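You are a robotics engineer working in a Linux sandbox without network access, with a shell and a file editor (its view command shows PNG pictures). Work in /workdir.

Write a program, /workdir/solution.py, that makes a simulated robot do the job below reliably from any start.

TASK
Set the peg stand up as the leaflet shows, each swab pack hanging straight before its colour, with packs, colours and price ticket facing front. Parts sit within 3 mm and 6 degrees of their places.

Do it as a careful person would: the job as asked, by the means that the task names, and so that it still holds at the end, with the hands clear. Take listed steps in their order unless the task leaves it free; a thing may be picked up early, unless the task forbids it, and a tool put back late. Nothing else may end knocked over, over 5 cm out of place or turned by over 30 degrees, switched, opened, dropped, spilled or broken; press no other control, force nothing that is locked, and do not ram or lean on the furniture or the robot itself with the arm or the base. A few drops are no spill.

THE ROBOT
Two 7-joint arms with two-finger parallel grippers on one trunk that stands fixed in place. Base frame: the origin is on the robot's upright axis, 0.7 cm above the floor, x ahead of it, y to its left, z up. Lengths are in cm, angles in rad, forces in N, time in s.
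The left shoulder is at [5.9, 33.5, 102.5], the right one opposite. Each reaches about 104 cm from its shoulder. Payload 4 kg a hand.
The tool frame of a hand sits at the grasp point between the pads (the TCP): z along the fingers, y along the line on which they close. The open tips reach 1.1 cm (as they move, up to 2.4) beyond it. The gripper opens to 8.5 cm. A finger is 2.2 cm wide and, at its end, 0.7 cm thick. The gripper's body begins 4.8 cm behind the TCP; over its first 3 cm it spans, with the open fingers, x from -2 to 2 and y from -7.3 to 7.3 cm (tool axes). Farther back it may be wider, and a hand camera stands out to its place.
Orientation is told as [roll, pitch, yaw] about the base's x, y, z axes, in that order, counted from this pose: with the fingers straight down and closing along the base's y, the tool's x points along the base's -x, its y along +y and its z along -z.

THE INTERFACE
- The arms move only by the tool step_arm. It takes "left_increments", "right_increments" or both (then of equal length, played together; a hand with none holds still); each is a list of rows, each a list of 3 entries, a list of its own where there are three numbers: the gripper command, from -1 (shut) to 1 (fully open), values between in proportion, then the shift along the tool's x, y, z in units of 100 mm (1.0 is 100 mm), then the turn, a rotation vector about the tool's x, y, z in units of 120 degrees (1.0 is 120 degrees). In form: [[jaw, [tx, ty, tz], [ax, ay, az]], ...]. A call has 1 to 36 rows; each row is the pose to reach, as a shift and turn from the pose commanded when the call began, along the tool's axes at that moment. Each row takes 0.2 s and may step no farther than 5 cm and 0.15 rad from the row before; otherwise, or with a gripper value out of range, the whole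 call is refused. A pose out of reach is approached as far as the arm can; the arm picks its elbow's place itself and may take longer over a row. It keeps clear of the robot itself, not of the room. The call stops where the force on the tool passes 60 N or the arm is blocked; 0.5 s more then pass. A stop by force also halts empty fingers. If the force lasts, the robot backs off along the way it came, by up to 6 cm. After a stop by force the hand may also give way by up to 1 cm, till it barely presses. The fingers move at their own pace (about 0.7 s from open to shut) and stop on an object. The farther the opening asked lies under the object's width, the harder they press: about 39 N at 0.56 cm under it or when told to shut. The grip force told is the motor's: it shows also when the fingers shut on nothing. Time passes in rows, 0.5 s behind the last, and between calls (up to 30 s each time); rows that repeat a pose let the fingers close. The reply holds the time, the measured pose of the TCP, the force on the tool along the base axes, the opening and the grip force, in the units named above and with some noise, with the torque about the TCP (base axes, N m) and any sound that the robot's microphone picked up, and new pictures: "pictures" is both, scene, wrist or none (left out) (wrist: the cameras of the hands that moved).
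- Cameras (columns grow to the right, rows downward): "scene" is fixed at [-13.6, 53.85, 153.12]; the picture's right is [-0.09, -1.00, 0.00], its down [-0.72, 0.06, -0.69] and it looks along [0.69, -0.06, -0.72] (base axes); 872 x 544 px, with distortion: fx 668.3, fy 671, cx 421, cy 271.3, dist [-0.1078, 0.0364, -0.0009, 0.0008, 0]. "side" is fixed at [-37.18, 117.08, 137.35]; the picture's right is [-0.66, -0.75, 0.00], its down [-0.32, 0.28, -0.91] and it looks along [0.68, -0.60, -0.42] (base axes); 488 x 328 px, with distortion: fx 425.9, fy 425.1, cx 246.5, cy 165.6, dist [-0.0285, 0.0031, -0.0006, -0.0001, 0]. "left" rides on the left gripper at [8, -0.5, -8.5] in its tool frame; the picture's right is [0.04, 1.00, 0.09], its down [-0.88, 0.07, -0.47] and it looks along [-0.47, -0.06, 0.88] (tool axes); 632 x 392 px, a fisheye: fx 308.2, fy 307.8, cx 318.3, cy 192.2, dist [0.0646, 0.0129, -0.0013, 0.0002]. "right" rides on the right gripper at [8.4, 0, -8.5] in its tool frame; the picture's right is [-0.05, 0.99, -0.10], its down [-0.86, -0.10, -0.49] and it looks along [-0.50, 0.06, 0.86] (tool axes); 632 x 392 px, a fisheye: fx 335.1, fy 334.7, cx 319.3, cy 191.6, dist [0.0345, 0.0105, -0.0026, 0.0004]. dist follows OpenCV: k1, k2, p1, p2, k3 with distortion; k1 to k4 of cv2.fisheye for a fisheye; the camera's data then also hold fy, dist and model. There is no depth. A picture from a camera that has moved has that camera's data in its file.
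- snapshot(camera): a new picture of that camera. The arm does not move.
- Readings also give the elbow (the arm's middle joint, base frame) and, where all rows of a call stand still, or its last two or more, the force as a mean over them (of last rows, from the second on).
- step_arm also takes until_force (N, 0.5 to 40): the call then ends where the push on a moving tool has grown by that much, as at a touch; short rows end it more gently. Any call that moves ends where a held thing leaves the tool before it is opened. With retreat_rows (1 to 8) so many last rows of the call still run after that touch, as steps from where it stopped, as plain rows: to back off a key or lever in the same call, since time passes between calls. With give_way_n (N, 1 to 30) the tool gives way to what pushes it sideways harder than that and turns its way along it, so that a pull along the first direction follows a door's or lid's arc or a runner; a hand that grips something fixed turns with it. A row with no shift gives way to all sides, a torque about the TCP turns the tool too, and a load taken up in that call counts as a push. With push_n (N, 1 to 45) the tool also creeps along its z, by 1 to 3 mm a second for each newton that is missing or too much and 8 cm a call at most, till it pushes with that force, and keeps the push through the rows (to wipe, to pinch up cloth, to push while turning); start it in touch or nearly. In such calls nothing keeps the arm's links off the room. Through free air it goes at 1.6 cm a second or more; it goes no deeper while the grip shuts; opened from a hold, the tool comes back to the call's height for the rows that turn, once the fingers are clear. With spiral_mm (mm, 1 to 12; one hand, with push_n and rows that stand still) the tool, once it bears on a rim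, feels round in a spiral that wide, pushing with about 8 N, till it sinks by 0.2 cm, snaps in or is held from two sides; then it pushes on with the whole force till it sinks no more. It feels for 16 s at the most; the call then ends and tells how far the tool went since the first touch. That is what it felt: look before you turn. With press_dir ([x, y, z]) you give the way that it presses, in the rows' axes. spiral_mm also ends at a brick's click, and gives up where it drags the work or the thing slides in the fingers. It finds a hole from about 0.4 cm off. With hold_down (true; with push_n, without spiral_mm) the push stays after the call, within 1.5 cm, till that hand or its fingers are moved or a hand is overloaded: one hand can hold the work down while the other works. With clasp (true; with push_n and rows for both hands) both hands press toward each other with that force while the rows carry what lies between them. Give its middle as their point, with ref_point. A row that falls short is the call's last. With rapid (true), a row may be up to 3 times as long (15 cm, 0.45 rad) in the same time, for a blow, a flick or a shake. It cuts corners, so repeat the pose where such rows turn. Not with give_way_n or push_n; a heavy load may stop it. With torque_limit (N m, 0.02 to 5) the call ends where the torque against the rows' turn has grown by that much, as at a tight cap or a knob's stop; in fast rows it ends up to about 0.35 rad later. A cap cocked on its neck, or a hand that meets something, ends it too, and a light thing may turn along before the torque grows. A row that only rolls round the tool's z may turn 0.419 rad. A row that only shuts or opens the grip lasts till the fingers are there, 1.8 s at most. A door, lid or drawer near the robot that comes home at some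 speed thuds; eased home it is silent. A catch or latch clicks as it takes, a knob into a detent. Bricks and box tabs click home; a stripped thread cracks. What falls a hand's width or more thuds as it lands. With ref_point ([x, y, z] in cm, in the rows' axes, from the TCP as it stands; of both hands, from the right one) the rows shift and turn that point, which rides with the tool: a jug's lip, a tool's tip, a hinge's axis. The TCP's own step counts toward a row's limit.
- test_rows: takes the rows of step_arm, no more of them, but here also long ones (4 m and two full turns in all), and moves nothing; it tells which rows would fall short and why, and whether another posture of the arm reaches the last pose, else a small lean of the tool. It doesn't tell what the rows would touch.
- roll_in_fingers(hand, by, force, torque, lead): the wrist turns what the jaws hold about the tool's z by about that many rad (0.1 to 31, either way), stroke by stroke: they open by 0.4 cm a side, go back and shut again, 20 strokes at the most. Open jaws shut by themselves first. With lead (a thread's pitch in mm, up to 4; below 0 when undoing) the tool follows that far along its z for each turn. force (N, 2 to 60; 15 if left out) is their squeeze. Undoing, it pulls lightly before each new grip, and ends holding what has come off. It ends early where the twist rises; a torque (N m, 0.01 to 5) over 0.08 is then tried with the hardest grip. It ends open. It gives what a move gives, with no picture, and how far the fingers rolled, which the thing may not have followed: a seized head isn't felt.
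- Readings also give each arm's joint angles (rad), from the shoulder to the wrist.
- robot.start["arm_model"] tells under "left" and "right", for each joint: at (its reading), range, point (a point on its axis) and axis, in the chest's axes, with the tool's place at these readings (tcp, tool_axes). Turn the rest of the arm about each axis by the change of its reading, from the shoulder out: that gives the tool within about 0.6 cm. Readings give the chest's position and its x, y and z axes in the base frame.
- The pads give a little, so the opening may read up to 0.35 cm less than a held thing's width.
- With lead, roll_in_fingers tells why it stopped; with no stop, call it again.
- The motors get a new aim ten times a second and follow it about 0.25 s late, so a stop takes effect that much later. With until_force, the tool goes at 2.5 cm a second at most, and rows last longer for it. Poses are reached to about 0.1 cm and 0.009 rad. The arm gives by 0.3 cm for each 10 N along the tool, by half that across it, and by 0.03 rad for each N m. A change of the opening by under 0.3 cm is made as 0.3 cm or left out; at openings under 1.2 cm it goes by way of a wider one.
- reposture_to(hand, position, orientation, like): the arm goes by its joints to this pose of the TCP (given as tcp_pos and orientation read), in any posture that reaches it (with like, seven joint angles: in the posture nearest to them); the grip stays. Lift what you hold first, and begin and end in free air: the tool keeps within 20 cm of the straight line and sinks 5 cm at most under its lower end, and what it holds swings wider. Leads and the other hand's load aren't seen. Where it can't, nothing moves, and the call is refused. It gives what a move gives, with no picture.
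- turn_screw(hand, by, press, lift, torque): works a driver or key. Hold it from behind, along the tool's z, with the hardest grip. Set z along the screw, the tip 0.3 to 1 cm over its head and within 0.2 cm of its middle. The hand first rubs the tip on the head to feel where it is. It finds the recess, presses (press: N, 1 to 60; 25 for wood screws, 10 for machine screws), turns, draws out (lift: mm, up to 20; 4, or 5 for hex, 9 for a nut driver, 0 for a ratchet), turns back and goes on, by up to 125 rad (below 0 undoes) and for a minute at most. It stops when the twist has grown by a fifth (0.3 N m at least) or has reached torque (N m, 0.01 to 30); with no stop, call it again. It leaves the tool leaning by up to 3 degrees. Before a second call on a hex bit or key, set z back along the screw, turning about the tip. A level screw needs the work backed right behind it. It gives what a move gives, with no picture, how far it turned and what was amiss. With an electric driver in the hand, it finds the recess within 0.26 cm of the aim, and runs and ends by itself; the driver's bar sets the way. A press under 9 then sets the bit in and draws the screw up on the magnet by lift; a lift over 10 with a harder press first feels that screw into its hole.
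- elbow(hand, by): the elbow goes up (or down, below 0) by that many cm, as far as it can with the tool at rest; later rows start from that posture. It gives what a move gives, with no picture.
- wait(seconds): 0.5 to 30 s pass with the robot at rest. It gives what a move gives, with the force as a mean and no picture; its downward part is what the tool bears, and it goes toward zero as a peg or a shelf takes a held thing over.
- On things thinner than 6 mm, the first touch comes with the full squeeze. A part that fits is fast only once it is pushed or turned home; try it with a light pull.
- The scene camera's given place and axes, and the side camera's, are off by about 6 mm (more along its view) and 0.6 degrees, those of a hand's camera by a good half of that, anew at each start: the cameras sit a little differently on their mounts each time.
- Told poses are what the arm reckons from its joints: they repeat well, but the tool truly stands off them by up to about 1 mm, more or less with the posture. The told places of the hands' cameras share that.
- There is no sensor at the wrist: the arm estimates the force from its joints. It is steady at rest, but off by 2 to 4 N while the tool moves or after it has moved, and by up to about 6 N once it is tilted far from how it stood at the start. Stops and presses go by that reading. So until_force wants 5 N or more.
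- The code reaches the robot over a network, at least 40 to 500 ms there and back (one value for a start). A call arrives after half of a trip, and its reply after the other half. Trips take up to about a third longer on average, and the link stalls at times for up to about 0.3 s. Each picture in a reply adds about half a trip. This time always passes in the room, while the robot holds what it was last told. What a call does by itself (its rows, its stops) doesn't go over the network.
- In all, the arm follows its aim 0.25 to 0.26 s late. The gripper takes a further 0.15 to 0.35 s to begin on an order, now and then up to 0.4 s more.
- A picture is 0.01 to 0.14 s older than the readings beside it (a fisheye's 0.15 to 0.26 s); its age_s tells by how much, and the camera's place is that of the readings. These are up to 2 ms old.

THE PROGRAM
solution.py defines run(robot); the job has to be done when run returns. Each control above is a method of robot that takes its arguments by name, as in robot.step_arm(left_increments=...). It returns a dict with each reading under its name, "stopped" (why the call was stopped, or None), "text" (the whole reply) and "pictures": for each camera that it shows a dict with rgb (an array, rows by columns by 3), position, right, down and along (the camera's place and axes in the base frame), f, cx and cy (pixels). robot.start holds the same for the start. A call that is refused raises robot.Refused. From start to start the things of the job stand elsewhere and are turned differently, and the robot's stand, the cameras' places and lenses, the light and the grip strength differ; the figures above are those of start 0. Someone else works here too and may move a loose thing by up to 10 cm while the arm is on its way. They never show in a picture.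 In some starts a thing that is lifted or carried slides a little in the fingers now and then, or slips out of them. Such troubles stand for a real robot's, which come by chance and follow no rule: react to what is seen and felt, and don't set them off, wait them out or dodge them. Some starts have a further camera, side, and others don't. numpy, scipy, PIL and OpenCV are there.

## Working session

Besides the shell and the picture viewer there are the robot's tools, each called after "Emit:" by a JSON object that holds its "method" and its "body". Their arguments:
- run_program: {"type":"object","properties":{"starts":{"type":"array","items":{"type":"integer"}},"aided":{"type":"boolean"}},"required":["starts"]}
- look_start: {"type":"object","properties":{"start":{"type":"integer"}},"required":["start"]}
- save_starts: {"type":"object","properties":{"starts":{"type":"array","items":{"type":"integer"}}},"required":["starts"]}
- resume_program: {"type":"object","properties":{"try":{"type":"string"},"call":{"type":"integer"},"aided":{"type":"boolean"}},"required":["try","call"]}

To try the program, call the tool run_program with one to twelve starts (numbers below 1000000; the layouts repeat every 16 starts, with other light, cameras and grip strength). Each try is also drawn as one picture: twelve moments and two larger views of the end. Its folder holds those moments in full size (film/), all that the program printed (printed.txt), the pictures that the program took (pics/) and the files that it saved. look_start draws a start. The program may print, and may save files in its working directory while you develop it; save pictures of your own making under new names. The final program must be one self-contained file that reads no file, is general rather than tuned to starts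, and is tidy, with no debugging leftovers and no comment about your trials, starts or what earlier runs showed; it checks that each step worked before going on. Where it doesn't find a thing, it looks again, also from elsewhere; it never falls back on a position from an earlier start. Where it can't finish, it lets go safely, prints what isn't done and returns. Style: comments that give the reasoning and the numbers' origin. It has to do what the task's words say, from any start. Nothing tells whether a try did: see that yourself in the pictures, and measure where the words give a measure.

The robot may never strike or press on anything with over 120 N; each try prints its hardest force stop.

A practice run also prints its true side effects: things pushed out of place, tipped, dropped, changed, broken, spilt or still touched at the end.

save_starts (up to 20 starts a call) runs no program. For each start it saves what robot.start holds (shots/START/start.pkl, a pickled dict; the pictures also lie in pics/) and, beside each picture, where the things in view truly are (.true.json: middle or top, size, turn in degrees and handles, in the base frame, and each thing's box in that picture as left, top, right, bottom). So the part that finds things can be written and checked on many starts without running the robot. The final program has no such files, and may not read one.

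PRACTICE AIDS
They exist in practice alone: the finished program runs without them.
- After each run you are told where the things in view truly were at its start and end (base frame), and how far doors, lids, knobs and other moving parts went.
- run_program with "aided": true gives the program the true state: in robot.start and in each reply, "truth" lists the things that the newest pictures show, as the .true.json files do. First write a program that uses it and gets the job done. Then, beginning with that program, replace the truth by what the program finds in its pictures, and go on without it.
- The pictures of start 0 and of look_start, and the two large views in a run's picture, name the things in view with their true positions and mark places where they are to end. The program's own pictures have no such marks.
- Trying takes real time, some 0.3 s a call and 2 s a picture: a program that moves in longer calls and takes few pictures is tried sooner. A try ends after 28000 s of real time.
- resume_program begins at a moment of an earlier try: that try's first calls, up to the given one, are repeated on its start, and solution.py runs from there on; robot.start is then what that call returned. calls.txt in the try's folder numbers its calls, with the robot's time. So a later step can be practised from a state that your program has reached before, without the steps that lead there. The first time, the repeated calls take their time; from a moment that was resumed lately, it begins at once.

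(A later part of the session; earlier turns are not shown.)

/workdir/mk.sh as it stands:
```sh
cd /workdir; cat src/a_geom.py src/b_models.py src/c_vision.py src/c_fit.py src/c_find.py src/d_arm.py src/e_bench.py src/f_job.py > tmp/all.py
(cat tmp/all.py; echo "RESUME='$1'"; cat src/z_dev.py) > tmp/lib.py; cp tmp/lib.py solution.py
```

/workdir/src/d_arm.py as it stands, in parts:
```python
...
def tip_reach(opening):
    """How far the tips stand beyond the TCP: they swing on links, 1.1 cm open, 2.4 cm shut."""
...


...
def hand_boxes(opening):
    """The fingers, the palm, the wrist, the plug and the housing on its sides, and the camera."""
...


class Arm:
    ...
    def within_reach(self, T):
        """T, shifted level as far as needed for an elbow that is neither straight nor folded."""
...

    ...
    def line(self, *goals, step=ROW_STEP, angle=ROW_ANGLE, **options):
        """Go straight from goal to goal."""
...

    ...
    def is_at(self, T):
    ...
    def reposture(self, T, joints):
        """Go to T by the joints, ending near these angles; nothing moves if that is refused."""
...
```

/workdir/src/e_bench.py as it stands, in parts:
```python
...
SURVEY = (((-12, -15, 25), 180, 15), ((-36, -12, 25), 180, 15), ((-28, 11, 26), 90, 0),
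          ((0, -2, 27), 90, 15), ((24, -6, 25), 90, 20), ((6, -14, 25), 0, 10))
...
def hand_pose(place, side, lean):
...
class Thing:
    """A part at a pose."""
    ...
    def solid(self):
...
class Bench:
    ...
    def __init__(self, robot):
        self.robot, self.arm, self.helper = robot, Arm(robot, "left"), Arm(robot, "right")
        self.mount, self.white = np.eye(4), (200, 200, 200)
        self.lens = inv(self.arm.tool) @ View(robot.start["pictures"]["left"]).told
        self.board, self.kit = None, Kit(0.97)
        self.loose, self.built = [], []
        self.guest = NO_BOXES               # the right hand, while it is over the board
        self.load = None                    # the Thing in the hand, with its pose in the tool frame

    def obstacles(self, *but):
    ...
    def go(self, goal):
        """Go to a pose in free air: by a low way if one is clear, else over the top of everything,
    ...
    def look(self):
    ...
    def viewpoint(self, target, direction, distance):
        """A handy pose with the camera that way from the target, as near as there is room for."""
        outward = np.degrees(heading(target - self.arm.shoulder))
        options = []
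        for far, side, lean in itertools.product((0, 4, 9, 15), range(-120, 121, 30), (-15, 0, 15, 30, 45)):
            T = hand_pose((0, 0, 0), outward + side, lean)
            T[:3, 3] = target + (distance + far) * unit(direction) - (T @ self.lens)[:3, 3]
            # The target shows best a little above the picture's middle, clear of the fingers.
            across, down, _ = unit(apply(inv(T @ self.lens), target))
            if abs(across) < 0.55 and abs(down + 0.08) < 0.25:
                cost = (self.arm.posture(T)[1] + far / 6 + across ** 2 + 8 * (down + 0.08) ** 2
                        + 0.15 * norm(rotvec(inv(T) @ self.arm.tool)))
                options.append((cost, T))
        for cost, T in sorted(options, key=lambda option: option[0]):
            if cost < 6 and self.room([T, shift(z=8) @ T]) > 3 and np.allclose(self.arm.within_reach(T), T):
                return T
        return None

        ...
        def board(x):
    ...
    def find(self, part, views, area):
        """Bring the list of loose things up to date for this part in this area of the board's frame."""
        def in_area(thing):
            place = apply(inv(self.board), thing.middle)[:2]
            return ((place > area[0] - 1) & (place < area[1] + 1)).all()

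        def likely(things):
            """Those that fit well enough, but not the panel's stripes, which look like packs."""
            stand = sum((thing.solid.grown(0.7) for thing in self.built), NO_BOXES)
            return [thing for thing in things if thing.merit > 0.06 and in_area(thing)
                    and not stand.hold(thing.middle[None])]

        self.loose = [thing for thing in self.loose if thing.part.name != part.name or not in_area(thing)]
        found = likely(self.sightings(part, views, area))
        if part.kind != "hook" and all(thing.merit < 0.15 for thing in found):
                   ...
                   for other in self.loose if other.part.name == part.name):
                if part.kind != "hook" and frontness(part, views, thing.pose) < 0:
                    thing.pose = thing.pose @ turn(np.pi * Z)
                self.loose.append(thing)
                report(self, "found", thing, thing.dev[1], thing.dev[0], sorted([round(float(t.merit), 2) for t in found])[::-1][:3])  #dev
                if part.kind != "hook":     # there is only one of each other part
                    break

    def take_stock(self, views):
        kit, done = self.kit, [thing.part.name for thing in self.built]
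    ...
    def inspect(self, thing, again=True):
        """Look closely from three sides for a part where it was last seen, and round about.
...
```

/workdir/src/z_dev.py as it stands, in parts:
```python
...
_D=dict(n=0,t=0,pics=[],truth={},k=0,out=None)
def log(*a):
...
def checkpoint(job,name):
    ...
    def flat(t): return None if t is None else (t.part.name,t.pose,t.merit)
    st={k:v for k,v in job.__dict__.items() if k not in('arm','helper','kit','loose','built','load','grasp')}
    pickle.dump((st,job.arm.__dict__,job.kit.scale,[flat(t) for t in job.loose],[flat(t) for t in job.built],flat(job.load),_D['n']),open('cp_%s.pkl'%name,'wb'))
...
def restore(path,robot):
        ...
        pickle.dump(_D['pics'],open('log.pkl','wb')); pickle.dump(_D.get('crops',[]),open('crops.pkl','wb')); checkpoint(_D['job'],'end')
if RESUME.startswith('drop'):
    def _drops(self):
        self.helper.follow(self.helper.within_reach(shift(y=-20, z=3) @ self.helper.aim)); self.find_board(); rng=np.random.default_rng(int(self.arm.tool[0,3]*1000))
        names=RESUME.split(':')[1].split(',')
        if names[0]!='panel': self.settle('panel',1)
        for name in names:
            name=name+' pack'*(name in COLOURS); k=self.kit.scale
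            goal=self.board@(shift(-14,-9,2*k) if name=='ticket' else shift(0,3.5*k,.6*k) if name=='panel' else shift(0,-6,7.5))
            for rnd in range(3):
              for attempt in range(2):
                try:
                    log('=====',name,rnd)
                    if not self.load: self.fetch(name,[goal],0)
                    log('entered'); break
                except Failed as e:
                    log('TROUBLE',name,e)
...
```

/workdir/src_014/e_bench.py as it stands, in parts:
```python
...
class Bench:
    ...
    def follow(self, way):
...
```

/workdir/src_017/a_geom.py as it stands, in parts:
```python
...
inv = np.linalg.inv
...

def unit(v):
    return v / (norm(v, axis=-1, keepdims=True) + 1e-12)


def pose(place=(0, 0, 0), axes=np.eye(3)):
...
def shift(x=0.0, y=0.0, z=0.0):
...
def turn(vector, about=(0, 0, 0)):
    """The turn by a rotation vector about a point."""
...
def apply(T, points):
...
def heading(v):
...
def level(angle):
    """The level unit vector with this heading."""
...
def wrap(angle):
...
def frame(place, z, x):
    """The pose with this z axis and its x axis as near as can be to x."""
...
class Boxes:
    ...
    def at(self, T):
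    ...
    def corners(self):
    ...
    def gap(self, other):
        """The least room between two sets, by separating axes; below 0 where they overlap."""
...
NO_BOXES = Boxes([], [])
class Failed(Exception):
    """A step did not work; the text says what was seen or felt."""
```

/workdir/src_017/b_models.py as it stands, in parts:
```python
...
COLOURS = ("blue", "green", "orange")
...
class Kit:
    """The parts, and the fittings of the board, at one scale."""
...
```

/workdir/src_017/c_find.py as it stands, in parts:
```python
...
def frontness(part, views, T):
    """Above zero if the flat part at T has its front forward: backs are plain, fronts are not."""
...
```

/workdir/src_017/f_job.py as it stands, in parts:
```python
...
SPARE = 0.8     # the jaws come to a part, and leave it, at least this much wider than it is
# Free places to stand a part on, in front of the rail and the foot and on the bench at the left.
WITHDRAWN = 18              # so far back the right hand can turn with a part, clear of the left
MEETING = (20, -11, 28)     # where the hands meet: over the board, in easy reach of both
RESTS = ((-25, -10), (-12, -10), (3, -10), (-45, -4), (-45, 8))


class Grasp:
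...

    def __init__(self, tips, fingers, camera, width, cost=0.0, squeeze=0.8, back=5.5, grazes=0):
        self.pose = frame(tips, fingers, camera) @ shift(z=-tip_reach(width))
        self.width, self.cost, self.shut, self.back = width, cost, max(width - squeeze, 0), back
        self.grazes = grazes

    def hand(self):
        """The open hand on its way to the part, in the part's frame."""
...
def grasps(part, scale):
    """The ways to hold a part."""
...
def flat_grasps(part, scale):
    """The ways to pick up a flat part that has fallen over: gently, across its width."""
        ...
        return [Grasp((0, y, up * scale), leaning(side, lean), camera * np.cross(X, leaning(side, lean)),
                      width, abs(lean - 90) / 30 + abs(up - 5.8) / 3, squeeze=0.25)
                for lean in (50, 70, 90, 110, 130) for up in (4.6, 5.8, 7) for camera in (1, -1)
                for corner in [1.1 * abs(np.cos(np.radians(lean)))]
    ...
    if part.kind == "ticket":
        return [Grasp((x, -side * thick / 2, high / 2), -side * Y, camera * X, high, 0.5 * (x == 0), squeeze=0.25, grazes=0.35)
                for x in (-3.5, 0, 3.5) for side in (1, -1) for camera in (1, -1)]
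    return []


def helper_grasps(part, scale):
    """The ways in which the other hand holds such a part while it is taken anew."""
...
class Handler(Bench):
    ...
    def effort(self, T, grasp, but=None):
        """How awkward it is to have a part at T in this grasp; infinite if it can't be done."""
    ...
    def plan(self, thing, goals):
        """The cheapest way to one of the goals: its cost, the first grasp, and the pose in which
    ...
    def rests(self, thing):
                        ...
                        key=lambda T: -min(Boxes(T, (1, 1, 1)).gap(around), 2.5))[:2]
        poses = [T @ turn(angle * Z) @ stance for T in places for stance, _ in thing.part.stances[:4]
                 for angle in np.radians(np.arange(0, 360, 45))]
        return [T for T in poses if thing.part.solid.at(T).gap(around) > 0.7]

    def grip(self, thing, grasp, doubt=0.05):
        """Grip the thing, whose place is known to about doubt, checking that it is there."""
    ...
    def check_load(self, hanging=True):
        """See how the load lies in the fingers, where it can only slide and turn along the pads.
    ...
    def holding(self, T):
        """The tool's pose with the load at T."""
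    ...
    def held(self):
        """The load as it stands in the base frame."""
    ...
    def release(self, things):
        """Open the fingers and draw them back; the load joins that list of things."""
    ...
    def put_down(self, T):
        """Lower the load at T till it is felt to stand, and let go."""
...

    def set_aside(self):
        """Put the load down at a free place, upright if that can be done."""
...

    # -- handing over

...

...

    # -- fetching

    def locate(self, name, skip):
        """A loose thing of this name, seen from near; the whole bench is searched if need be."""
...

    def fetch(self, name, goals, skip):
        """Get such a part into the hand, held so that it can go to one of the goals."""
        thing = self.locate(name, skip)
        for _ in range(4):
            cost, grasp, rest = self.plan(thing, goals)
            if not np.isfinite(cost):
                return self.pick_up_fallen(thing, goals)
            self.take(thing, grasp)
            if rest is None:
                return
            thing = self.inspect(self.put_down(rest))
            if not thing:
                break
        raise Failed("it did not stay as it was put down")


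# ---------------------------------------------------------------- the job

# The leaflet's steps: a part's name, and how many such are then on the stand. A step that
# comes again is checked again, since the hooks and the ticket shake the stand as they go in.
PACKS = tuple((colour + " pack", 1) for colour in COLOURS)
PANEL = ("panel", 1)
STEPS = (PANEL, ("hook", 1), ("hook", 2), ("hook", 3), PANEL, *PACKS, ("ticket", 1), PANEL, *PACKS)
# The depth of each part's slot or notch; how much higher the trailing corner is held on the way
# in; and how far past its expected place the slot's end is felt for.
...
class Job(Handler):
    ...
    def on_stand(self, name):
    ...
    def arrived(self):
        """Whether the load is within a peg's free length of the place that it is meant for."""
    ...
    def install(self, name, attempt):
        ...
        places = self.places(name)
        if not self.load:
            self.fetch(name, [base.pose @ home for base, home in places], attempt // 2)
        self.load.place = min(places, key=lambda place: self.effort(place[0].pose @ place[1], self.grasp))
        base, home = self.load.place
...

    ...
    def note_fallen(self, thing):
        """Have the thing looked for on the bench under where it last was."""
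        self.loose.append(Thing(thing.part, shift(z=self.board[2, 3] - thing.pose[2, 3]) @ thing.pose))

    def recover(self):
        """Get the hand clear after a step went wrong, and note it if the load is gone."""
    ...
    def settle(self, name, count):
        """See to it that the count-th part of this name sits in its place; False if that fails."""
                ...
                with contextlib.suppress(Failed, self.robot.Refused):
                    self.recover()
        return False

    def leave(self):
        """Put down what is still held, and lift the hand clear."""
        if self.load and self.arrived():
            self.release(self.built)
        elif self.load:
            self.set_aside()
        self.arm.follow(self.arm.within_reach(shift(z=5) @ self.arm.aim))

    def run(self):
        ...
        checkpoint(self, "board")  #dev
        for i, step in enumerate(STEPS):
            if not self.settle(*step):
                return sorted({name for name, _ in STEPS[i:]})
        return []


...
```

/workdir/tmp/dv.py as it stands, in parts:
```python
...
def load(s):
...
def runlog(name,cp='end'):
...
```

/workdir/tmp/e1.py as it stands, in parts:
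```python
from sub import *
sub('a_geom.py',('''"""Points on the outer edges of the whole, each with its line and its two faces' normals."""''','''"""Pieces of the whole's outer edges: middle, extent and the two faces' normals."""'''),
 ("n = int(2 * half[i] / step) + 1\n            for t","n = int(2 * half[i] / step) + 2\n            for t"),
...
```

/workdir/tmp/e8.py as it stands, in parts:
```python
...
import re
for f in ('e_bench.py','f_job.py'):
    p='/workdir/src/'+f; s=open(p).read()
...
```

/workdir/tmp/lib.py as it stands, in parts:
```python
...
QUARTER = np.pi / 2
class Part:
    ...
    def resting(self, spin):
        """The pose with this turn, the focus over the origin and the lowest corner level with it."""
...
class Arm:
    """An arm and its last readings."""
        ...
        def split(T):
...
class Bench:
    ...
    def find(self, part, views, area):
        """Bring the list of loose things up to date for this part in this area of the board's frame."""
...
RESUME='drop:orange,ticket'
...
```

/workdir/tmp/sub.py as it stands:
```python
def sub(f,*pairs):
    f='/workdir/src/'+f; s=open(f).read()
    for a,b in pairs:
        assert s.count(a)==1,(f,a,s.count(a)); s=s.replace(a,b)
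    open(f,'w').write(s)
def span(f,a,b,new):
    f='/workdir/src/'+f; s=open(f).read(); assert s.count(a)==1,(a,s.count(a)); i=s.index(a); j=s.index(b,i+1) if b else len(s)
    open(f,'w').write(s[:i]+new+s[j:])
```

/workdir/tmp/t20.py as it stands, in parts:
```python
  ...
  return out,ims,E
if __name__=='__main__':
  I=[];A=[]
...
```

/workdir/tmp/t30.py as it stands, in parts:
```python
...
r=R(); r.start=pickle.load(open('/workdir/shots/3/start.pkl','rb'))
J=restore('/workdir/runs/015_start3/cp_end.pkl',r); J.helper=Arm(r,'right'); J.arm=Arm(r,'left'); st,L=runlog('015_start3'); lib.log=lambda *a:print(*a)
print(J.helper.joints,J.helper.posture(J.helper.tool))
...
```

View /workdir/tmp/a.jpg

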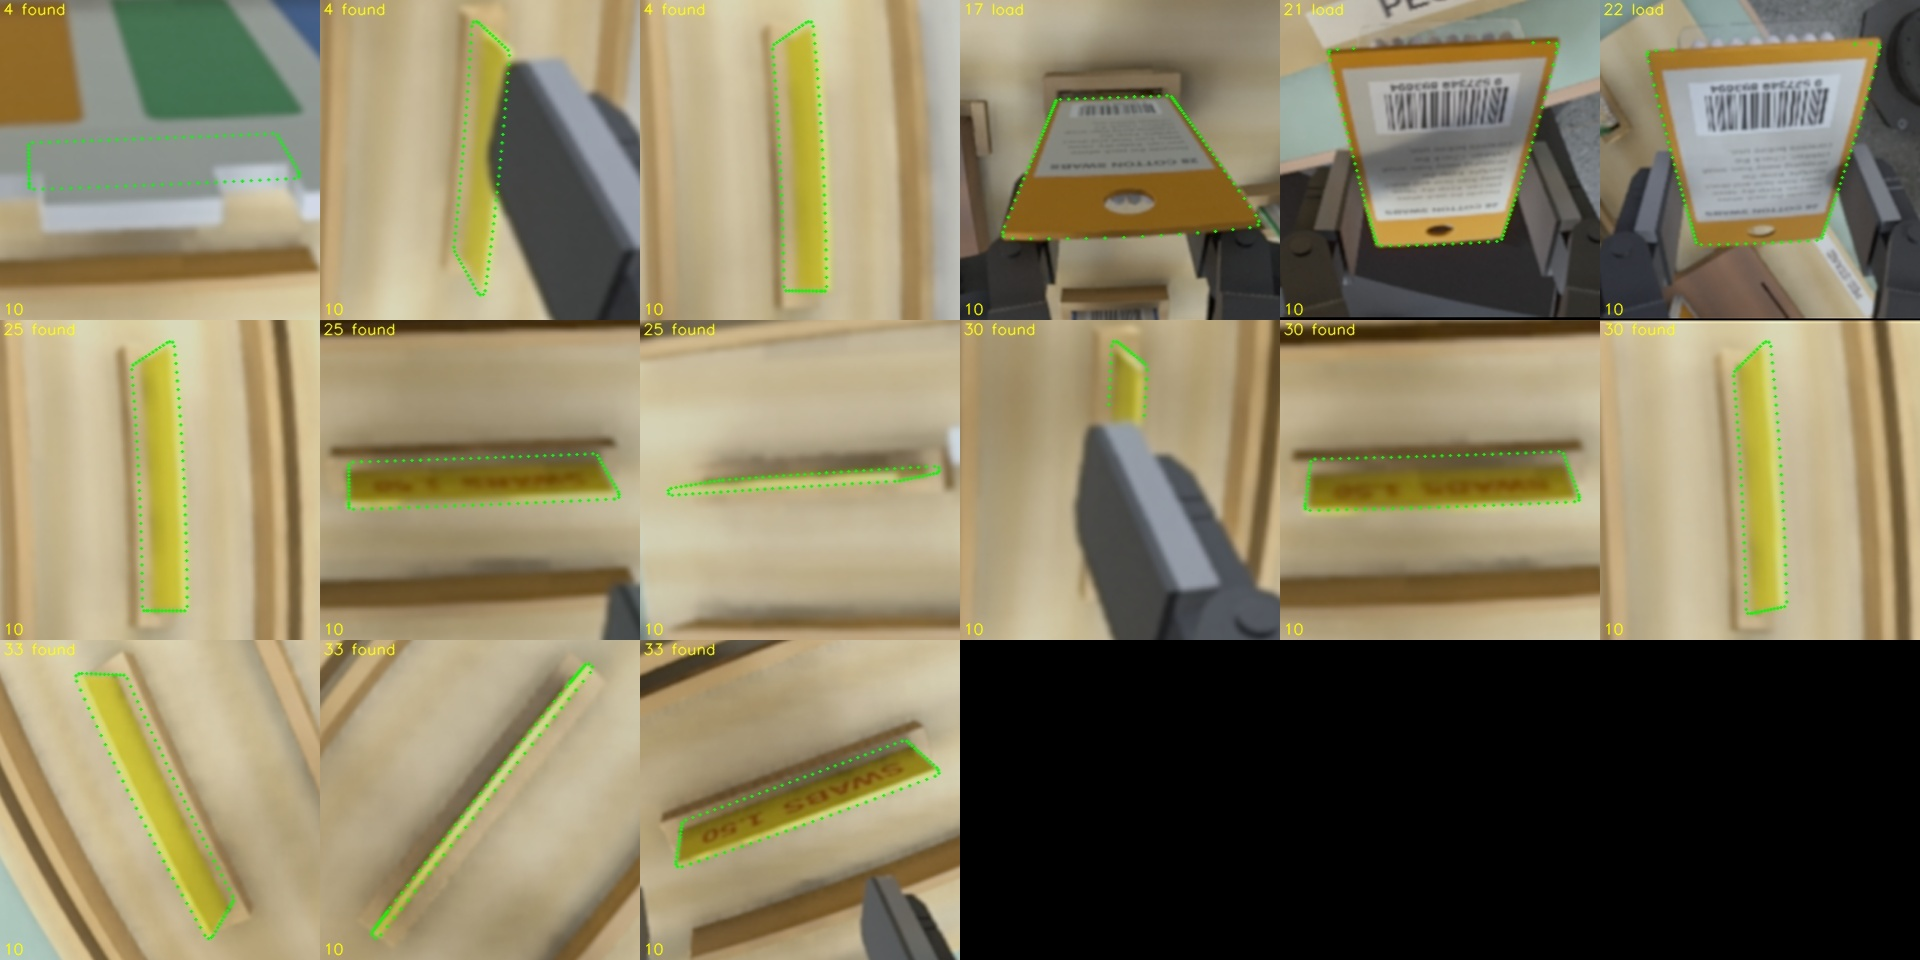

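```bash
cd /workdir && python - <<'E'
import sys; sys.path.insert(0,'tmp')
from sub import *
span('f_job.py','    # -- handing over','    # -- fetching','''    # -- flat parts that have fallen over

    def way_up(self, thing, T):
        """The cost of the best grasp for the fallen thing if it lay at T, and that grasp."""
        return min(((grasp.cost + self.effort(T, grasp, thing), grasp) for grasp in flat_grasps(thing.part, self.kit.scale)),
                   key=first, default=(np.inf, None))

    def drags(self, thing):
        """Ways to slide the fallen thing to where it can be gripped, the shortest first: the pose
        of the shut fingers on its upper face, and the shift."""
        part, around = thing.part, self.obstacles(thing) + self.kit.leaflet.at(self.board)
        upward = np.sign(thing.pose[2, 1])
        face = part.middle + Y * upward * (upward * part.solid.corners()[:, 1]).max()
        spots = apply(thing.pose, face + 0.2 * part.size * np.array([0 * X, X, -X, Z, -Z]))
        presses = [(i / 4 + abs(lean) / 40, hand_pose(spot, side, lean) @ shift(z=-tip_reach(0) - abs(lean) / 40))
                   for i, spot in enumerate(spots) for side in range(0, 360, 30) for lean in (0, 25, 45, -25)]
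        presses = sorted(((cost + self.arm.posture(T)[1], T) for cost, T in presses), key=first)
        presses = [T for cost, T in presses if cost < 4 and hand_boxes(0).at(T).gap(around) > 0.3]
        lifted = thing.solid.at(shift(z=0.3))
        for length in (2.5, 5, 8, 12):
            options = []
            for way in length * np.array([level(angle) for angle in np.radians(np.arange(0, 360, 30))]):
                steps = [pose(share * way) for share in np.linspace(0.2, 1, 5)]
                if (apply(inv(self.board), thing.middle + way)[1] > -12
                        and min(lifted.at(S).gap(around) for S in steps) > min(lifted.gap(around), 0) - 0.05):
                    options.append((self.way_up(thing, steps[-1] @ thing.pose)[0], steps))
            for cost, steps in sorted(options, key=first):
                for T in presses if np.isfinite(cost) else ():
                    if all(hand_boxes(0).at(S @ T).gap(around) > 0.3 for S in steps):
                        yield T, steps[-1][:3, 3] * (1 + 1 / length)

    def drag(self, thing):
        """Slide a fallen thing into the open, under a light press of the fingertips."""
        arm = self.arm
        for press, way in self.drags(thing):
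            log("drag", way @ self.board[:3, :3], (inv(self.board) @ press)[:3].round(1).tolist())  #dev
            arm.grip(0)
            self.go(press @ shift(z=-4))
            arm.line(shift(z=0.8) @ press, shift(z=-1.5) @ press, step=0.3, until_force=6)
            arm.line(pose(way) @ arm.aim, step=0.4, push_n=7, press_dir=(-arm.aim[2, :3]).tolist())
            log("dragged", arm.force, (arm.tool - press)[:3, 3] @ self.board[:3, :3])  #dev
            thing.pose = pose(way) @ thing.pose
            return arm.follow(arm.aim @ shift(z=-5))
        raise Failed("there is no way to take it as it lies")

    def meetings(self, helping, onward):
        """Ways to hand the load over with these grasps: the cost, the right hand's pose, and how
        far that hand then rolls. The left one comes from above, the right one from its own side."""
        helper, place = self.helper, apply(self.board, MEETING)
        rolls = np.radians(np.arange(0, 360, 15))
        for aside, down in itertools.product((-0.4, 0, 0.4), (0, 0.3, 0.6)):
            fingers = level(heading(place - helper.shoulder) + aside) - down * Z
            tools = [frame(place, fingers, Z) @ turn(roll * Z) for roll in rolls]
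            give, take = (np.array([self.effort(T, grasp) if (T @ grasp.pose)[2, 2] < -0.6 else np.inf
                                    for T in tools @ inv(helping.pose)]) for grasp in (self.grasp, onward))
            for i in np.flatnonzero(np.isfinite(give)):
                joints, strain = helper.posture(tools[i])
                if max(strain, helper.posture(tools[i] @ shift(z=-WITHDRAWN))[1]) < 3:
                    for roll, cost in zip(wrap(rolls - rolls[i]), give[i] + strain + take):
                        yield cost + helper.strain(joints + roll * np.eye(7)[6]), tools[i], roll

    def reach_in(self, tool):
        """Turn the right hand well clear of the left, and bring it to this pose along its fingers."""
        helper, clear = self.helper, tool @ shift(z=-WITHDRAWN)
        posture = helper.posture(clear, like=helper.posture(tool)[0])[0]
        if posture is not None:
            helper.reposture(clear, posture)
        if not (helper.is_at(clear) and helper.line(tool @ shift(z=-5))
                and helper.line(tool, until_force=12) and helper.is_at(tool)):
            raise Failed("the right hand did not get to it")

    def hand_over(self, goal):
        """Have the right hand hold the load and roll it upright, and take it anew for this goal."""
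        part, k, helper = self.load.part, self.kit.scale, self.helper
        onwards = [(grasp.cost + self.effort(goal, grasp), grasp) for grasp in grasps(part, k)]
        cost, tool, roll, helping, onward = min(
            ((cost + more, tool, roll, helping, onward)
             for cost, onward in onwards if np.isfinite(cost) for helping in helper_grasps(part, k)
             if helping.hand().gap(self.grasp.hand() + onward.hand()) > 0.4
             for more, tool, roll in self.meetings(helping, onward)), key=first, default=[np.inf] * 5)
        if not np.isfinite(cost):
            raise Failed("the hands can't both hold it")
        log("hand over", cost, np.degrees(roll), (inv(self.board) @ tool)[:3].round(1).tolist())  #dev
        self.go(self.holding(tool @ inv(helping.pose)))
        self.check_load()
        parked, joints = helper.tool, helper.joints
        try:
            helper.grip(helping.width + 2.5)
            self.reach_in(self.held().pose @ helping.pose)
            self.look()  #dev
            helper.grip(helping.shut)
            log("helper", helper.opening, helping.width, helper.force)  #dev
            if helper.opening < helping.shut + 0.08:
                raise Failed("the right hand did not close on it")
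            self.guest = hand_boxes(helper.opening).at(helper.tool)
            thing, rolled = self.release(self.loose), helper.aim @ turn(roll * Z)
            self.arm.follow(self.arm.aim @ shift(z=-5))
            self.go(rolled @ inv(helping.pose) @ onward.pose @ shift(z=-onward.back - 4))
            helper.follow(rolled)
            thing.pose, self.guest = helper.tool @ inv(helping.pose), hand_boxes(helper.opening).at(helper.tool)
            self.grip(thing, onward, 0.25)
        finally:
            self.dismiss(helping, parked, joints)
        self.check_load()

    def dismiss(self, helping, parked, joints):
        """Send the right hand back. If it is left with the part, it first lowers it to the board."""
        helper = self.helper
        if not self.load and helping.shut + 0.08 < helper.opening < helping.width + 0.5:
            self.arm.grip(self.arm.opening + SPARE)
            self.arm.follow(self.arm.aim @ shift(z=-9))
            self.go(self.board @ hand_pose(*SURVEY[0]))
            over = self.board @ hand_pose((15, -11, MEETING[2]), 90, 40)
            helper.line(frame(over[:3, 3], over[:3, 2], helper.aim[:3, 0]))
            helper.line(shift(z=-MEETING[2]) @ helper.aim, step=0.5, until_force=8)
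        helper.grip(helping.width + 2)
        self.guest = NO_BOXES
        if not helper.is_at(parked):
            helper.line(helper.within_reach(helper.aim @ shift(z=-WITHDRAWN)))
            helper.reposture(parked, joints)

''')
span('f_job.py','    def fetch(self, name, goals, skip):','# ---------------------------------------------------------------- the job','''    def fetch(self, name, goals, skip):
        """Get such a part into the hand, if possible held so that it can go to one of the goals."""
        thing = self.locate(name, skip)
        for _ in range(4):
            cost, grasp, rest = self.plan(thing, goals)
            if not np.isfinite(cost) and abs(thing.pose[2, 2]) < 0.9:
                (cost, grasp), rest = self.way_up(thing, thing.pose), None
            if np.isfinite(cost):
                self.take(thing, grasp)
                if rest is None:
                    return
                thing = self.put_down(rest)
            elif thing.part.kind != "hook" and abs(thing.pose[2, 1]) > 0.6:
                self.drag(thing)
            else:
                raise Failed("there is no way to take it as it stands")
            thing = self.inspect(thing)
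            if not thing:
                break
        raise Failed("it did not stay as it was put")


''')
sub('f_job.py',
('''# Free places to stand a part on, in front of the rail and the foot and on the bench at the left.
WITHDRAWN = 18              # so far back the right hand can turn with a part, clear of the left
MEETING = (20, -11, 28)     # where the hands meet: over the board, in easy reach of both
RESTS = ((-25, -10), (-12, -10), (3, -10), (-45, -4), (-45, 8))
''','''# Free places to stand a part on, in front of the rail and the foot and on the bench at the left.
RESTS = ((-25, -10), (-12, -10), (3, -10), (-45, -4), (-45, 8))
MEETING = (20, -10, 26)     # where the hands meet: over the board, in easy reach of both
WITHDRAWN = 20              # so far back from there the right hand can turn, clear of the left
'''),
('''        if not self.load:
            self.fetch(name, [base.pose @ home for base, home in places], attempt // 2)
''','''        goals = [base.pose @ home for base, home in places]
        if not self.load:
            self.fetch(name, goals, attempt // 2)
        if self.grasp.flat:
            self.hand_over(goals[0])
'''),
("squeeze=0.8, back=5.5, grazes=0):","squeeze=0.8, back=5.5, grazes=0, flat=False):"),
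("        self.grazes = grazes\n","        self.grazes, self.flat = grazes, flat\n"),
("abs(up - 5.8) / 3, squeeze=0.25)","abs(up - 5.8) / 3, squeeze=0.25, flat=True)"),
("squeeze=0.25, grazes=0.35)","squeeze=0.25, grazes=0.35, flat=True)"),
('''PACKS = tuple((colour + " pack", 1) for colour in COLOURS)
PANEL = ("panel", 1)
STEPS = (PANEL, ("hook", 1), ("hook", 2), ("hook", 3), PANEL, *PACKS, ("ticket", 1), PANEL, *PACKS)
''','''PANEL, TICKET = [("panel", 1)], [("ticket", 1)]
HOOKS, PACKS = [("hook", count) for count in (1, 2, 3)], [(colour + " pack", 1) for colour in COLOURS]
STEPS = (PANEL, HOOKS, PANEL, PACKS, TICKET, PANEL, PACKS)
'''),
('''        for i, step in enumerate(STEPS):
            if not self.settle(*step):
                return sorted({name for name, _ in STEPS[i:]})
        return []
''','''        doubtful = set()
        for step in STEPS:
            doubtful -= set(step)
            # What fails gets a second turn, when the other parts of its step are out of its way.
            for _ in range(2):
                step = [item for item in step if not self.settle(*item)]
            doubtful |= set(step)
            if any(len(self.on_stand(name)) < count for name, count in step):
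                break
        return sorted({name for name, count in sum(STEPS, [])
                       if (name, count) in doubtful or len(self.on_stand(name)) < count})
'''),
('''                    self.recover()
        return False
''','''                    self.recover()
        with contextlib.suppress(Failed, self.robot.Refused):
            self.leave()
        return False
'''),
('''        if self.load and self.arrived():
            self.release(self.built)
        elif self.load:
            self.set_aside()
''','''        if self.load and self.arrived():
            self.release(self.built)
        elif self.load:
            self.set_aside()
'''),
)
sub('a_geom.py',('''def unit(v):''','''def first(option):
    """Options are tuples that begin with their cost."""
    return option[0]


def unit(v):'''))
sub('e_bench.py',("sorted(options, key=lambda option: option[0])","sorted(options, key=first)"),
('''        self.loose = [thing for thing in self.loose if thing.part.name != part.name or not in_area(thing)]
''','''        def facing(T):
            """A flat part's print tells its front, and a ticket's top; face down, a fallen ticket
            is taken to have turned as little as it can have."""
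            return frontness(part, views, T) + 0.7 * (T[:3, 0] @ self.lengthwise) * (abs(T[2, 2]) < 0.9)

        self.loose = [thing for thing in self.loose if thing.part.name != part.name or not in_area(thing)]
'''),
('''                if part.kind != "hook" and frontness(part, views, thing.pose) < 0:
                    thing.pose = thing.pose @ turn(np.pi * Z)
''','''                if part.kind != "hook":
                    flips = (0 * Z, Z) + (X, Y) * int(part.kind == "ticket" and abs(thing.pose[2, 2]) < 0.9)
                    thing.pose = max((thing.pose @ turn(np.pi * axis, part.middle) for axis in flips), key=facing)
'''),
('''        self.load = None                    # the Thing''','''        self.lengthwise = 0 * X             # the x axis of the last part that fell, as it was held
        self.load = None                    # the Thing'''))
sub('f_job.py',('''        self.loose.append(Thing(thing.part, shift(z=self.board[2, 3] - thing.pose[2, 3]) @ thing.pose))
''','''        self.loose.append(Thing(thing.part, shift(z=self.board[2, 3] - thing.pose[2, 3]) @ thing.pose))
        self.lengthwise = thing.pose[:3, 0]
'''))
E
grep -n "first" src/*.py | grep -v '#\|"""' | cut -c1-150
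```

```text
src/a_geom.py:17:def first(option):
src/d_arm.py:110:        for first in range(0, len(poses), MOST_ROWS):
src/d_arm.py:111:            goals = poses[first:first + MOST_ROWS]
src/e_bench.py:144:        for cost, T in sorted(options, key=first):
src/f_job.py:111:        first = np.array([grasp.cost + self.effort(thing.pose, grasp, thing) for grasp in options])
src/f_job.py:114:        rests = self.rests(thing) if thing.part.kind == "hook" and (first + last).min() > 5 else []
src/f_job.py:120:        best = np.argmin(first + onward)
src/f_job.py:123:        return (first + onward)[best], options[best], rest
src/f_job.py:171:        A hook or pack that hangs freely may have slid down. Each guess but the first has to fit
src/f_job.py:230:                   key=first, default=(np.inf, None))
src/f_job.py:241:        presses = sorted(((cost + self.arm.posture(T)[1], T) for cost, T in presses), key=first)
src/f_job.py:251:            for cost, steps in sorted(options, key=first):
src/f_job.py:304:             for more, tool, roll in self.meetings(helping, onward)), key=first, default=[np.inf] * 5)
src/f_job.py:505:        Tilted, with one corner first, it only has to be right across the slot. That corner then
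```

```bash
cd /workdir && sed -i 's/key=first/key=cost_of/; s/^def first(option)/def cost_of(option)/' src/*.py && python - <<'E'
import sys; sys.path.insert(0,'tmp')
from sub import *
sub('f_job.py',('''        poses = [T @ turn(angle * Z) @ stance for T in places for stance, _ in thing.part.stances[:4]
                 for angle in np.radians(np.arange(0, 360, 45))]
''','''        stances = [stance for stance, _ in thing.part.stances[:4]]
        if thing.part.kind != "hook":
            stances += [thing.part.resting(turn(QUARTER * axis)) for axis in (X, -X)]
        poses = [T @ turn(angle * Z) @ stance for T in places for stance in stances
                 for angle in np.radians(np.arange(0, 360, 45))]
'''))
span('z_dev.py',"if RESUME.startswith('drop'):",None,'''if RESUME.startswith('drop'):
    _todo=RESUME.split(':')[1].split(','); _play=Arm.play; _S={}
    def _dplay(arm,poses,**o):
        job=_D['job']; name=job.load and job.load.part.name.split()[0]
        if arm is job.arm and name in _todo and not job.grasp.flat and not o and any(x.function=='go' for x in _insp.stack(0)):
            rng=_S.setdefault('rng',np.random.default_rng(int(abs(arm.tool[0,3])*1000)))
            n=_S.setdefault('left',int(rng.uniform(.1,1)*len(poses))+1); _S['left']-=len(poses)
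            if n<=len(poses):
                del _S['left']; _todo.remove(name)
                if not _play(arm,poses[:n]): return False
                log('DROPPED',name,n,len(poses),apply(inv(job.board),job.held().pose[:3,3])); j=arm.jaw
                arm.jaw=2*(arm.opening+1.5)/8.5-1; _play(arm,[arm.aim]*3); arm.jaw=j; _play(arm,[arm.aim]*2); arm.stopped='dropped it (dev)'; return False
        return _play(arm,poses,**o)
    Arm.play=_dplay
''')
E
sh mk.sh drop:blue,green,orange,ticket; cat > tmp/t31.py <<'E'
from dv import *
import lib
class R: pass
def job(run):
    r=R(); r.start=pickle.load(open('/workdir/shots/%d/start.pkl'%(int(run.split('start')[1])%16),'rb'))
    J=restore('/workdir/runs/%s/cp_end.pkl'%run,r); J.helper=Arm(r,'right'); J.arm=Arm(r,'left'); J.guest=NO_BOXES; J.lengthwise=0*X; lib.log=lambda *a:print(*a); return J
if __name__=='__main__':
  for run in ('015_start3','016_start9'):
    J=job(run); st,L=runlog(run); p=J.kit.packs['orange']
    if run=='015_start3': E=[e for e in L if 268<=e['n']<=274]; J.find(p,[e['v'] for e in E],np.array([[5,-5],[27,17]]))
    th=[t for t in J.loose if t.part.name==p.name][-1]; t=time.time()
    print(J.way_up(th,th.pose)[0],[(w@J.board[:3,:3],(inv(J.board)@T)[:3,2:].T) for T,w in itertools.islice(J.drags(th),1)],time.time()-t)
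  k=J.kit.scale; J.loose=[]
  for p in (p,J.kit.ticket):
    t=time.time(); out=[]
    for f in flat_grasps(p,k)[::1 if p.kind=='ticket' else 5]:
        J.grasp=f; out.append(min([m[0] for g in grasps(p,k)[::3] for h in helper_grasps(p,k) if h.hand().gap(f.hand()+g.hand())>.4 for m in J.meetings(h,g)]+[9]))
    print(np.array(out),time.time()-t)
E
cd tmp; python t31.py
```

```text
      busy orange pack -0.954049884931183 0.006006097
      busy orange pack -0.8077164176791559 0.0043848027
      busy orange pack -0.5471827127166489 0.0042603123
      busy orange pack 0.954049884931183 0.006006097
      busy orange pack 0.8077164176791558 0.0043848027
      busy orange pack 0.5471827127166486 0.0042603123
#0 found orange pack m0.45 [14.12  5.41  4.06] [  29.6 -108.8  -64.6] 0.766667636938005 [0.45, 0.45, 0.45] 
inf [(array([-8.88,  1.46,  0.  ]), array([[ 0.33, -0.27, -0.91],
       [ 8.83,  8.92,  5.68]]))] 0.26615333557128906
inf [(array([ 2.26, -2.67,  0.  ]), array([[ 0.  ,  0.  , -1.  ],
       [23.89, -6.76,  4.01]]))] 0.386415958404541
[0.21 0.29 0.58 0.65 0.26 1.25 0.67 0.71 1.37 0.44 9.   1.88] 7.3411970138549805
[1.09 1.07 1.57 0.83 0.84 1.08 1.08 0.84 0.83 1.57 1.07 1.09] 7.941802501678467
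```

```bash
cd /workdir/tmp && python - <<'E'
from t31 import *
J=job('016_start9'); J.loose=[]
for k in (.93,1):
  p=Kit(k).packs['blue']; g=grasps(p,k)[0]
  print(np.array([max(h.hand().gap(f.hand()+g.hand()) for h in helper_grasps(p,k)) for f in flat_grasps(p,k)]).reshape(5,-1))
E
```

```text
[[ 1.8   2.22  1.8   2.22  2.59  2.59  2.59  2.59  2.59  2.59  2.59  2.59]
 [ 1.73  2.1   1.73  2.1   2.49  2.59  2.49  2.59  2.59  2.59  2.59  2.59]
 [ 1.33  1.96  1.33  1.96  1.93  2.59  1.93  2.59  2.59  2.59  2.59  2.59]
 [ 0.86  1.07  0.86  1.07  1.2   1.6   1.2   1.6   1.97  2.36  1.97  2.36]
 [-0.17 -0.14 -0.17 -0.14  0.33  0.65  0.33  0.65  1.01  1.22  1.01  1.22]]
[[ 2.04  2.49  2.04  2.49  2.89  3.15  2.89  3.15  3.15  3.15  3.15  3.15]
 [ 1.99  2.36  1.99  2.36  2.79  3.15  2.79  3.15  3.15  3.15  3.15  3.15]
 [ 1.37  2.22  1.37  2.22  2.22  2.99  2.22  2.99  3.07  3.15  3.07  3.15]
 [ 0.88  1.09  0.88  1.09  1.46  1.91  1.46  1.91  2.28  2.37  2.28  2.73]
 [-0.1   0.   -0.1   0.    0.53  0.71  0.53  0.71  1.26  1.02  1.08  1.43]]
```

```bash
cd /workdir && python - <<'E'
import sys; sys.path.insert(0,'tmp')
from sub import *
sub('f_job.py',("for lean in (50, 70, 90, 110, 130) for up in (4.6, 5.8, 7) for camera in (1, -1)","for lean in (50, 70, 90, 110, 130) for up in (4.6, 5.8, 7)[2 * (lean > 120):] for camera in (1, -1)"))
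E
sh mk.sh drop:blue,green,orange,ticket
```

```text
(no output)
```

Emit:
{"method": "run_program", "body": {"starts": [10], "aided": true}}

```text
start 10: the program crashed; ended at 66 s after 31 calls; force stops 0; side effects: none; picture: runs/018_start10/film.png
truly, at the start (base frame, cm): back panel middle [30.3, 75.2, 82.7], turned 141.0 degrees; peg hook middle [8.5, 70.7, 74.6], turned -50.0 degrees; blue swab pack middle [52.3, 36.2, 79.0], turned -39.0 degrees; peg hook middle [15.4, 59.3, 75.5], turned 16.0 degrees; green swab pack middle [65.2, 34.9, 79.0], turned -39.0 degrees; peg hook middle [43.5, 38.0, 75.5], turned -138.0 degrees; orange swab pack middle [61.1, 47.2, 79.0], turned -38.0 degrees; price ticket middle [25.9, 69.7, 75.6], turned 141.0 degrees; stand foot middle [43.1, 53.4, 74.9], turned -39.0 degrees; peg stand board middle [43.1, 53.4, 74.5], turned -39.0 degrees
truly, at the end (base frame, cm): back panel middle [30.3, 75.2, 82.7], turned 141.0 degrees; peg hook middle [8.5, 70.7, 74.6], turned -50.0 degrees; blue swab pack middle [52.3, 36.2, 79.0], turned -39.0 degrees; peg hook middle [15.4, 59.3, 75.5], turned 16.0 degrees; green swab pack middle [65.2, 34.9, 79.0], turned -39.0 degrees; peg hook middle [43.5, 38.0, 75.5], turned -138.0 degrees; orange swab pack middle [61.1, 47.2, 79.0], turned -38.0 degrees; price ticket middle [25.9, 69.7, 75.6], turned 141.0 degrees; stand foot middle [43.1, 53.4, 74.9], turned -39.0 degrees; peg stand board middle [43.1, 53.4, 74.5], turned -39.0 degrees; tip viewer board middle [52.1, 62.2, 55.2], turned -39.0 degrees; peg stand leaflet middle [75.7, 69.6, 86.1], turned -23.0 degrees; battery cover middle [26.1, 75.0, 55.8], turned -39.0 degrees
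Traceback (most recent call last):
  File "solution.py", line 1819, in run
    try: _run(robot); _D['job'].look(); log('END')
         ~~~~^^^^^^^
  File "solution.py", line 1759, in run
    undone = job.run()
  File "solution.py", line 1741, in run
    checkpoint(self, "board")  #dev
    ~~~~~~~~~~^^^^^^^^^^^^^^^
  File "solution.py", line 1810, in checkpoint
    pickle.dump((st,job.arm.__dict__,job.kit.scale,[flat(t) for t in job.loose],[flat(t) for t in job.built],flat(job.load),_D['n']),open('cp_%s.pkl'%name,'wb'))
    ~~~~~~~~~~~^^^^^^^^^^^^^^^^^^^^^^^^^^^^^^^^^^^^^^^^^^^^^^^^^^^^^^^^^^^^^^^^^^^^^^^^^^^^^^^^^^^^^^^^^^^^^^^^^^^^^^^^^^^^^^^^^^^^^^^^^^^^^^^^^^^^^^^^^^^^^^^^^^
_pickle.PicklingError: Can't pickle <class '<run_path>.Boxes'>: import of module '<run_path>' failed

During handling of the above exception, another exception occurred:

Traceback (most recent call last):
  File "solution.py", line 1822, in run
    pickle.dump(_D['pics'],open('log.pkl','wb')); pickle.dump(_D.get('crops',[]),open('crops.pkl','wb')); checkpoint(_D['job'],'end')
                                                                                                          ~~~~~~~~~~^^^^^^^^^^^^^^^^^
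  File "solution.py", line 1810, in checkpoint
    pickle.dump((st,job.arm.__dict__,job.kit.scale,[flat(t) for t in job.loose],[flat(t) for t in job.built],flat(job.load),_D['n']),open('cp_%s.pkl'%name,'wb'))
    ~~~~~~~~~~~^^^^^^^^^^^^^^^^^^^^^^^^^^^^^^^^^^^^^^^^^^^^^^^^^^^^^^^^^^^^^^^^^^^^^^^^^^^^^^^^^^^^^^^^^^^^^^^^^^^^^^^^^^^^^^^^^^^^^^^^^^^^^^^^^^^^^^^^^^^^^^^^^^
_pickle.PicklingError: Can't pickle <class '<run_path>.Boxes'>: import of module '<run_path>' failed
```

```bash
cd /workdir && sed -i "s/not in('arm','helper','kit'/not in('arm','helper','guest','kit'/" src/z_dev.py && grep -c "'guest'" src/z_dev.py && sh mk.sh drop:blue,green,orange,ticket && python -m pyflakes tmp/lib.py 2>&1 | head
```

```text
1
python3.13: No module named pyflakes
```

Emit:
{"method": "run_program", "body": {"starts": [10], "aided": true}}

```text
start 10: the program ran to its end; ended at 1430 s after 736 calls; force stops 0; side effects: none; picture: runs/019_start10/film.png
truly, at the start (base frame, cm): back panel middle [30.3, 75.2, 82.7], turned 141.0 degrees; peg hook middle [8.5, 70.7, 74.6], turned -50.0 degrees; blue swab pack middle [52.3, 36.2, 79.0], turned -39.0 degrees; peg hook middle [15.4, 59.3, 75.5], turned 16.0 degrees; green swab pack middle [65.2, 34.9, 79.0], turned -39.0 degrees; peg hook middle [43.5, 38.0, 75.5], turned -138.0 degrees; orange swab pack middle [61.1, 47.2, 79.0], turned -38.0 degrees; price ticket middle [25.9, 69.7, 75.6], turned 141.0 degrees; stand foot middle [43.1, 53.4, 74.9], turned -39.0 degrees; peg stand board middle [43.1, 53.4, 74.5], turned -39.0 degrees
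truly, at the end (base frame, cm): back panel middle [45.1, 55.9, 83.2], turned -39.0 degrees; peg hook middle [38.7, 57.8, 90.6], turned -39.0 degrees; blue swab pack middle [37.8, 57.6, 85.4], turned -36.0 degrees; peg hook middle [48.3, 50.0, 90.6], turned -39.0 degrees; green swab pack middle [41.2, 54.1, 81.2], turned -56.0 degrees; peg hook middle [48.1, 61.3, 76.9], turned -45.0 degrees; orange swab pack middle [48.0, 49.6, 85.4], turned -39.0 degrees; price ticket middle [25.9, 69.7, 75.6], turned 141.0 degrees; stand foot middle [43.1, 53.4, 74.9], turned -39.0 degrees; peg stand board middle [43.1, 53.4, 74.5], turned -39.0 degrees
blue pack: the arm dropped it (dev)
green pack: the arm dropped it (dev)
green pack: it is not seen at its place
green pack: there is no way to take it as it stands
green pack: it was not found
green pack: it was not found
green pack: it was not found
orange pack: the arm dropped it (dev)
green pack: it was not found
green pack: it was not found
green pack: it was not found
green pack: it was not found
green pack: it was not found
green pack: it was not found
Not done: green pack, ticket
```

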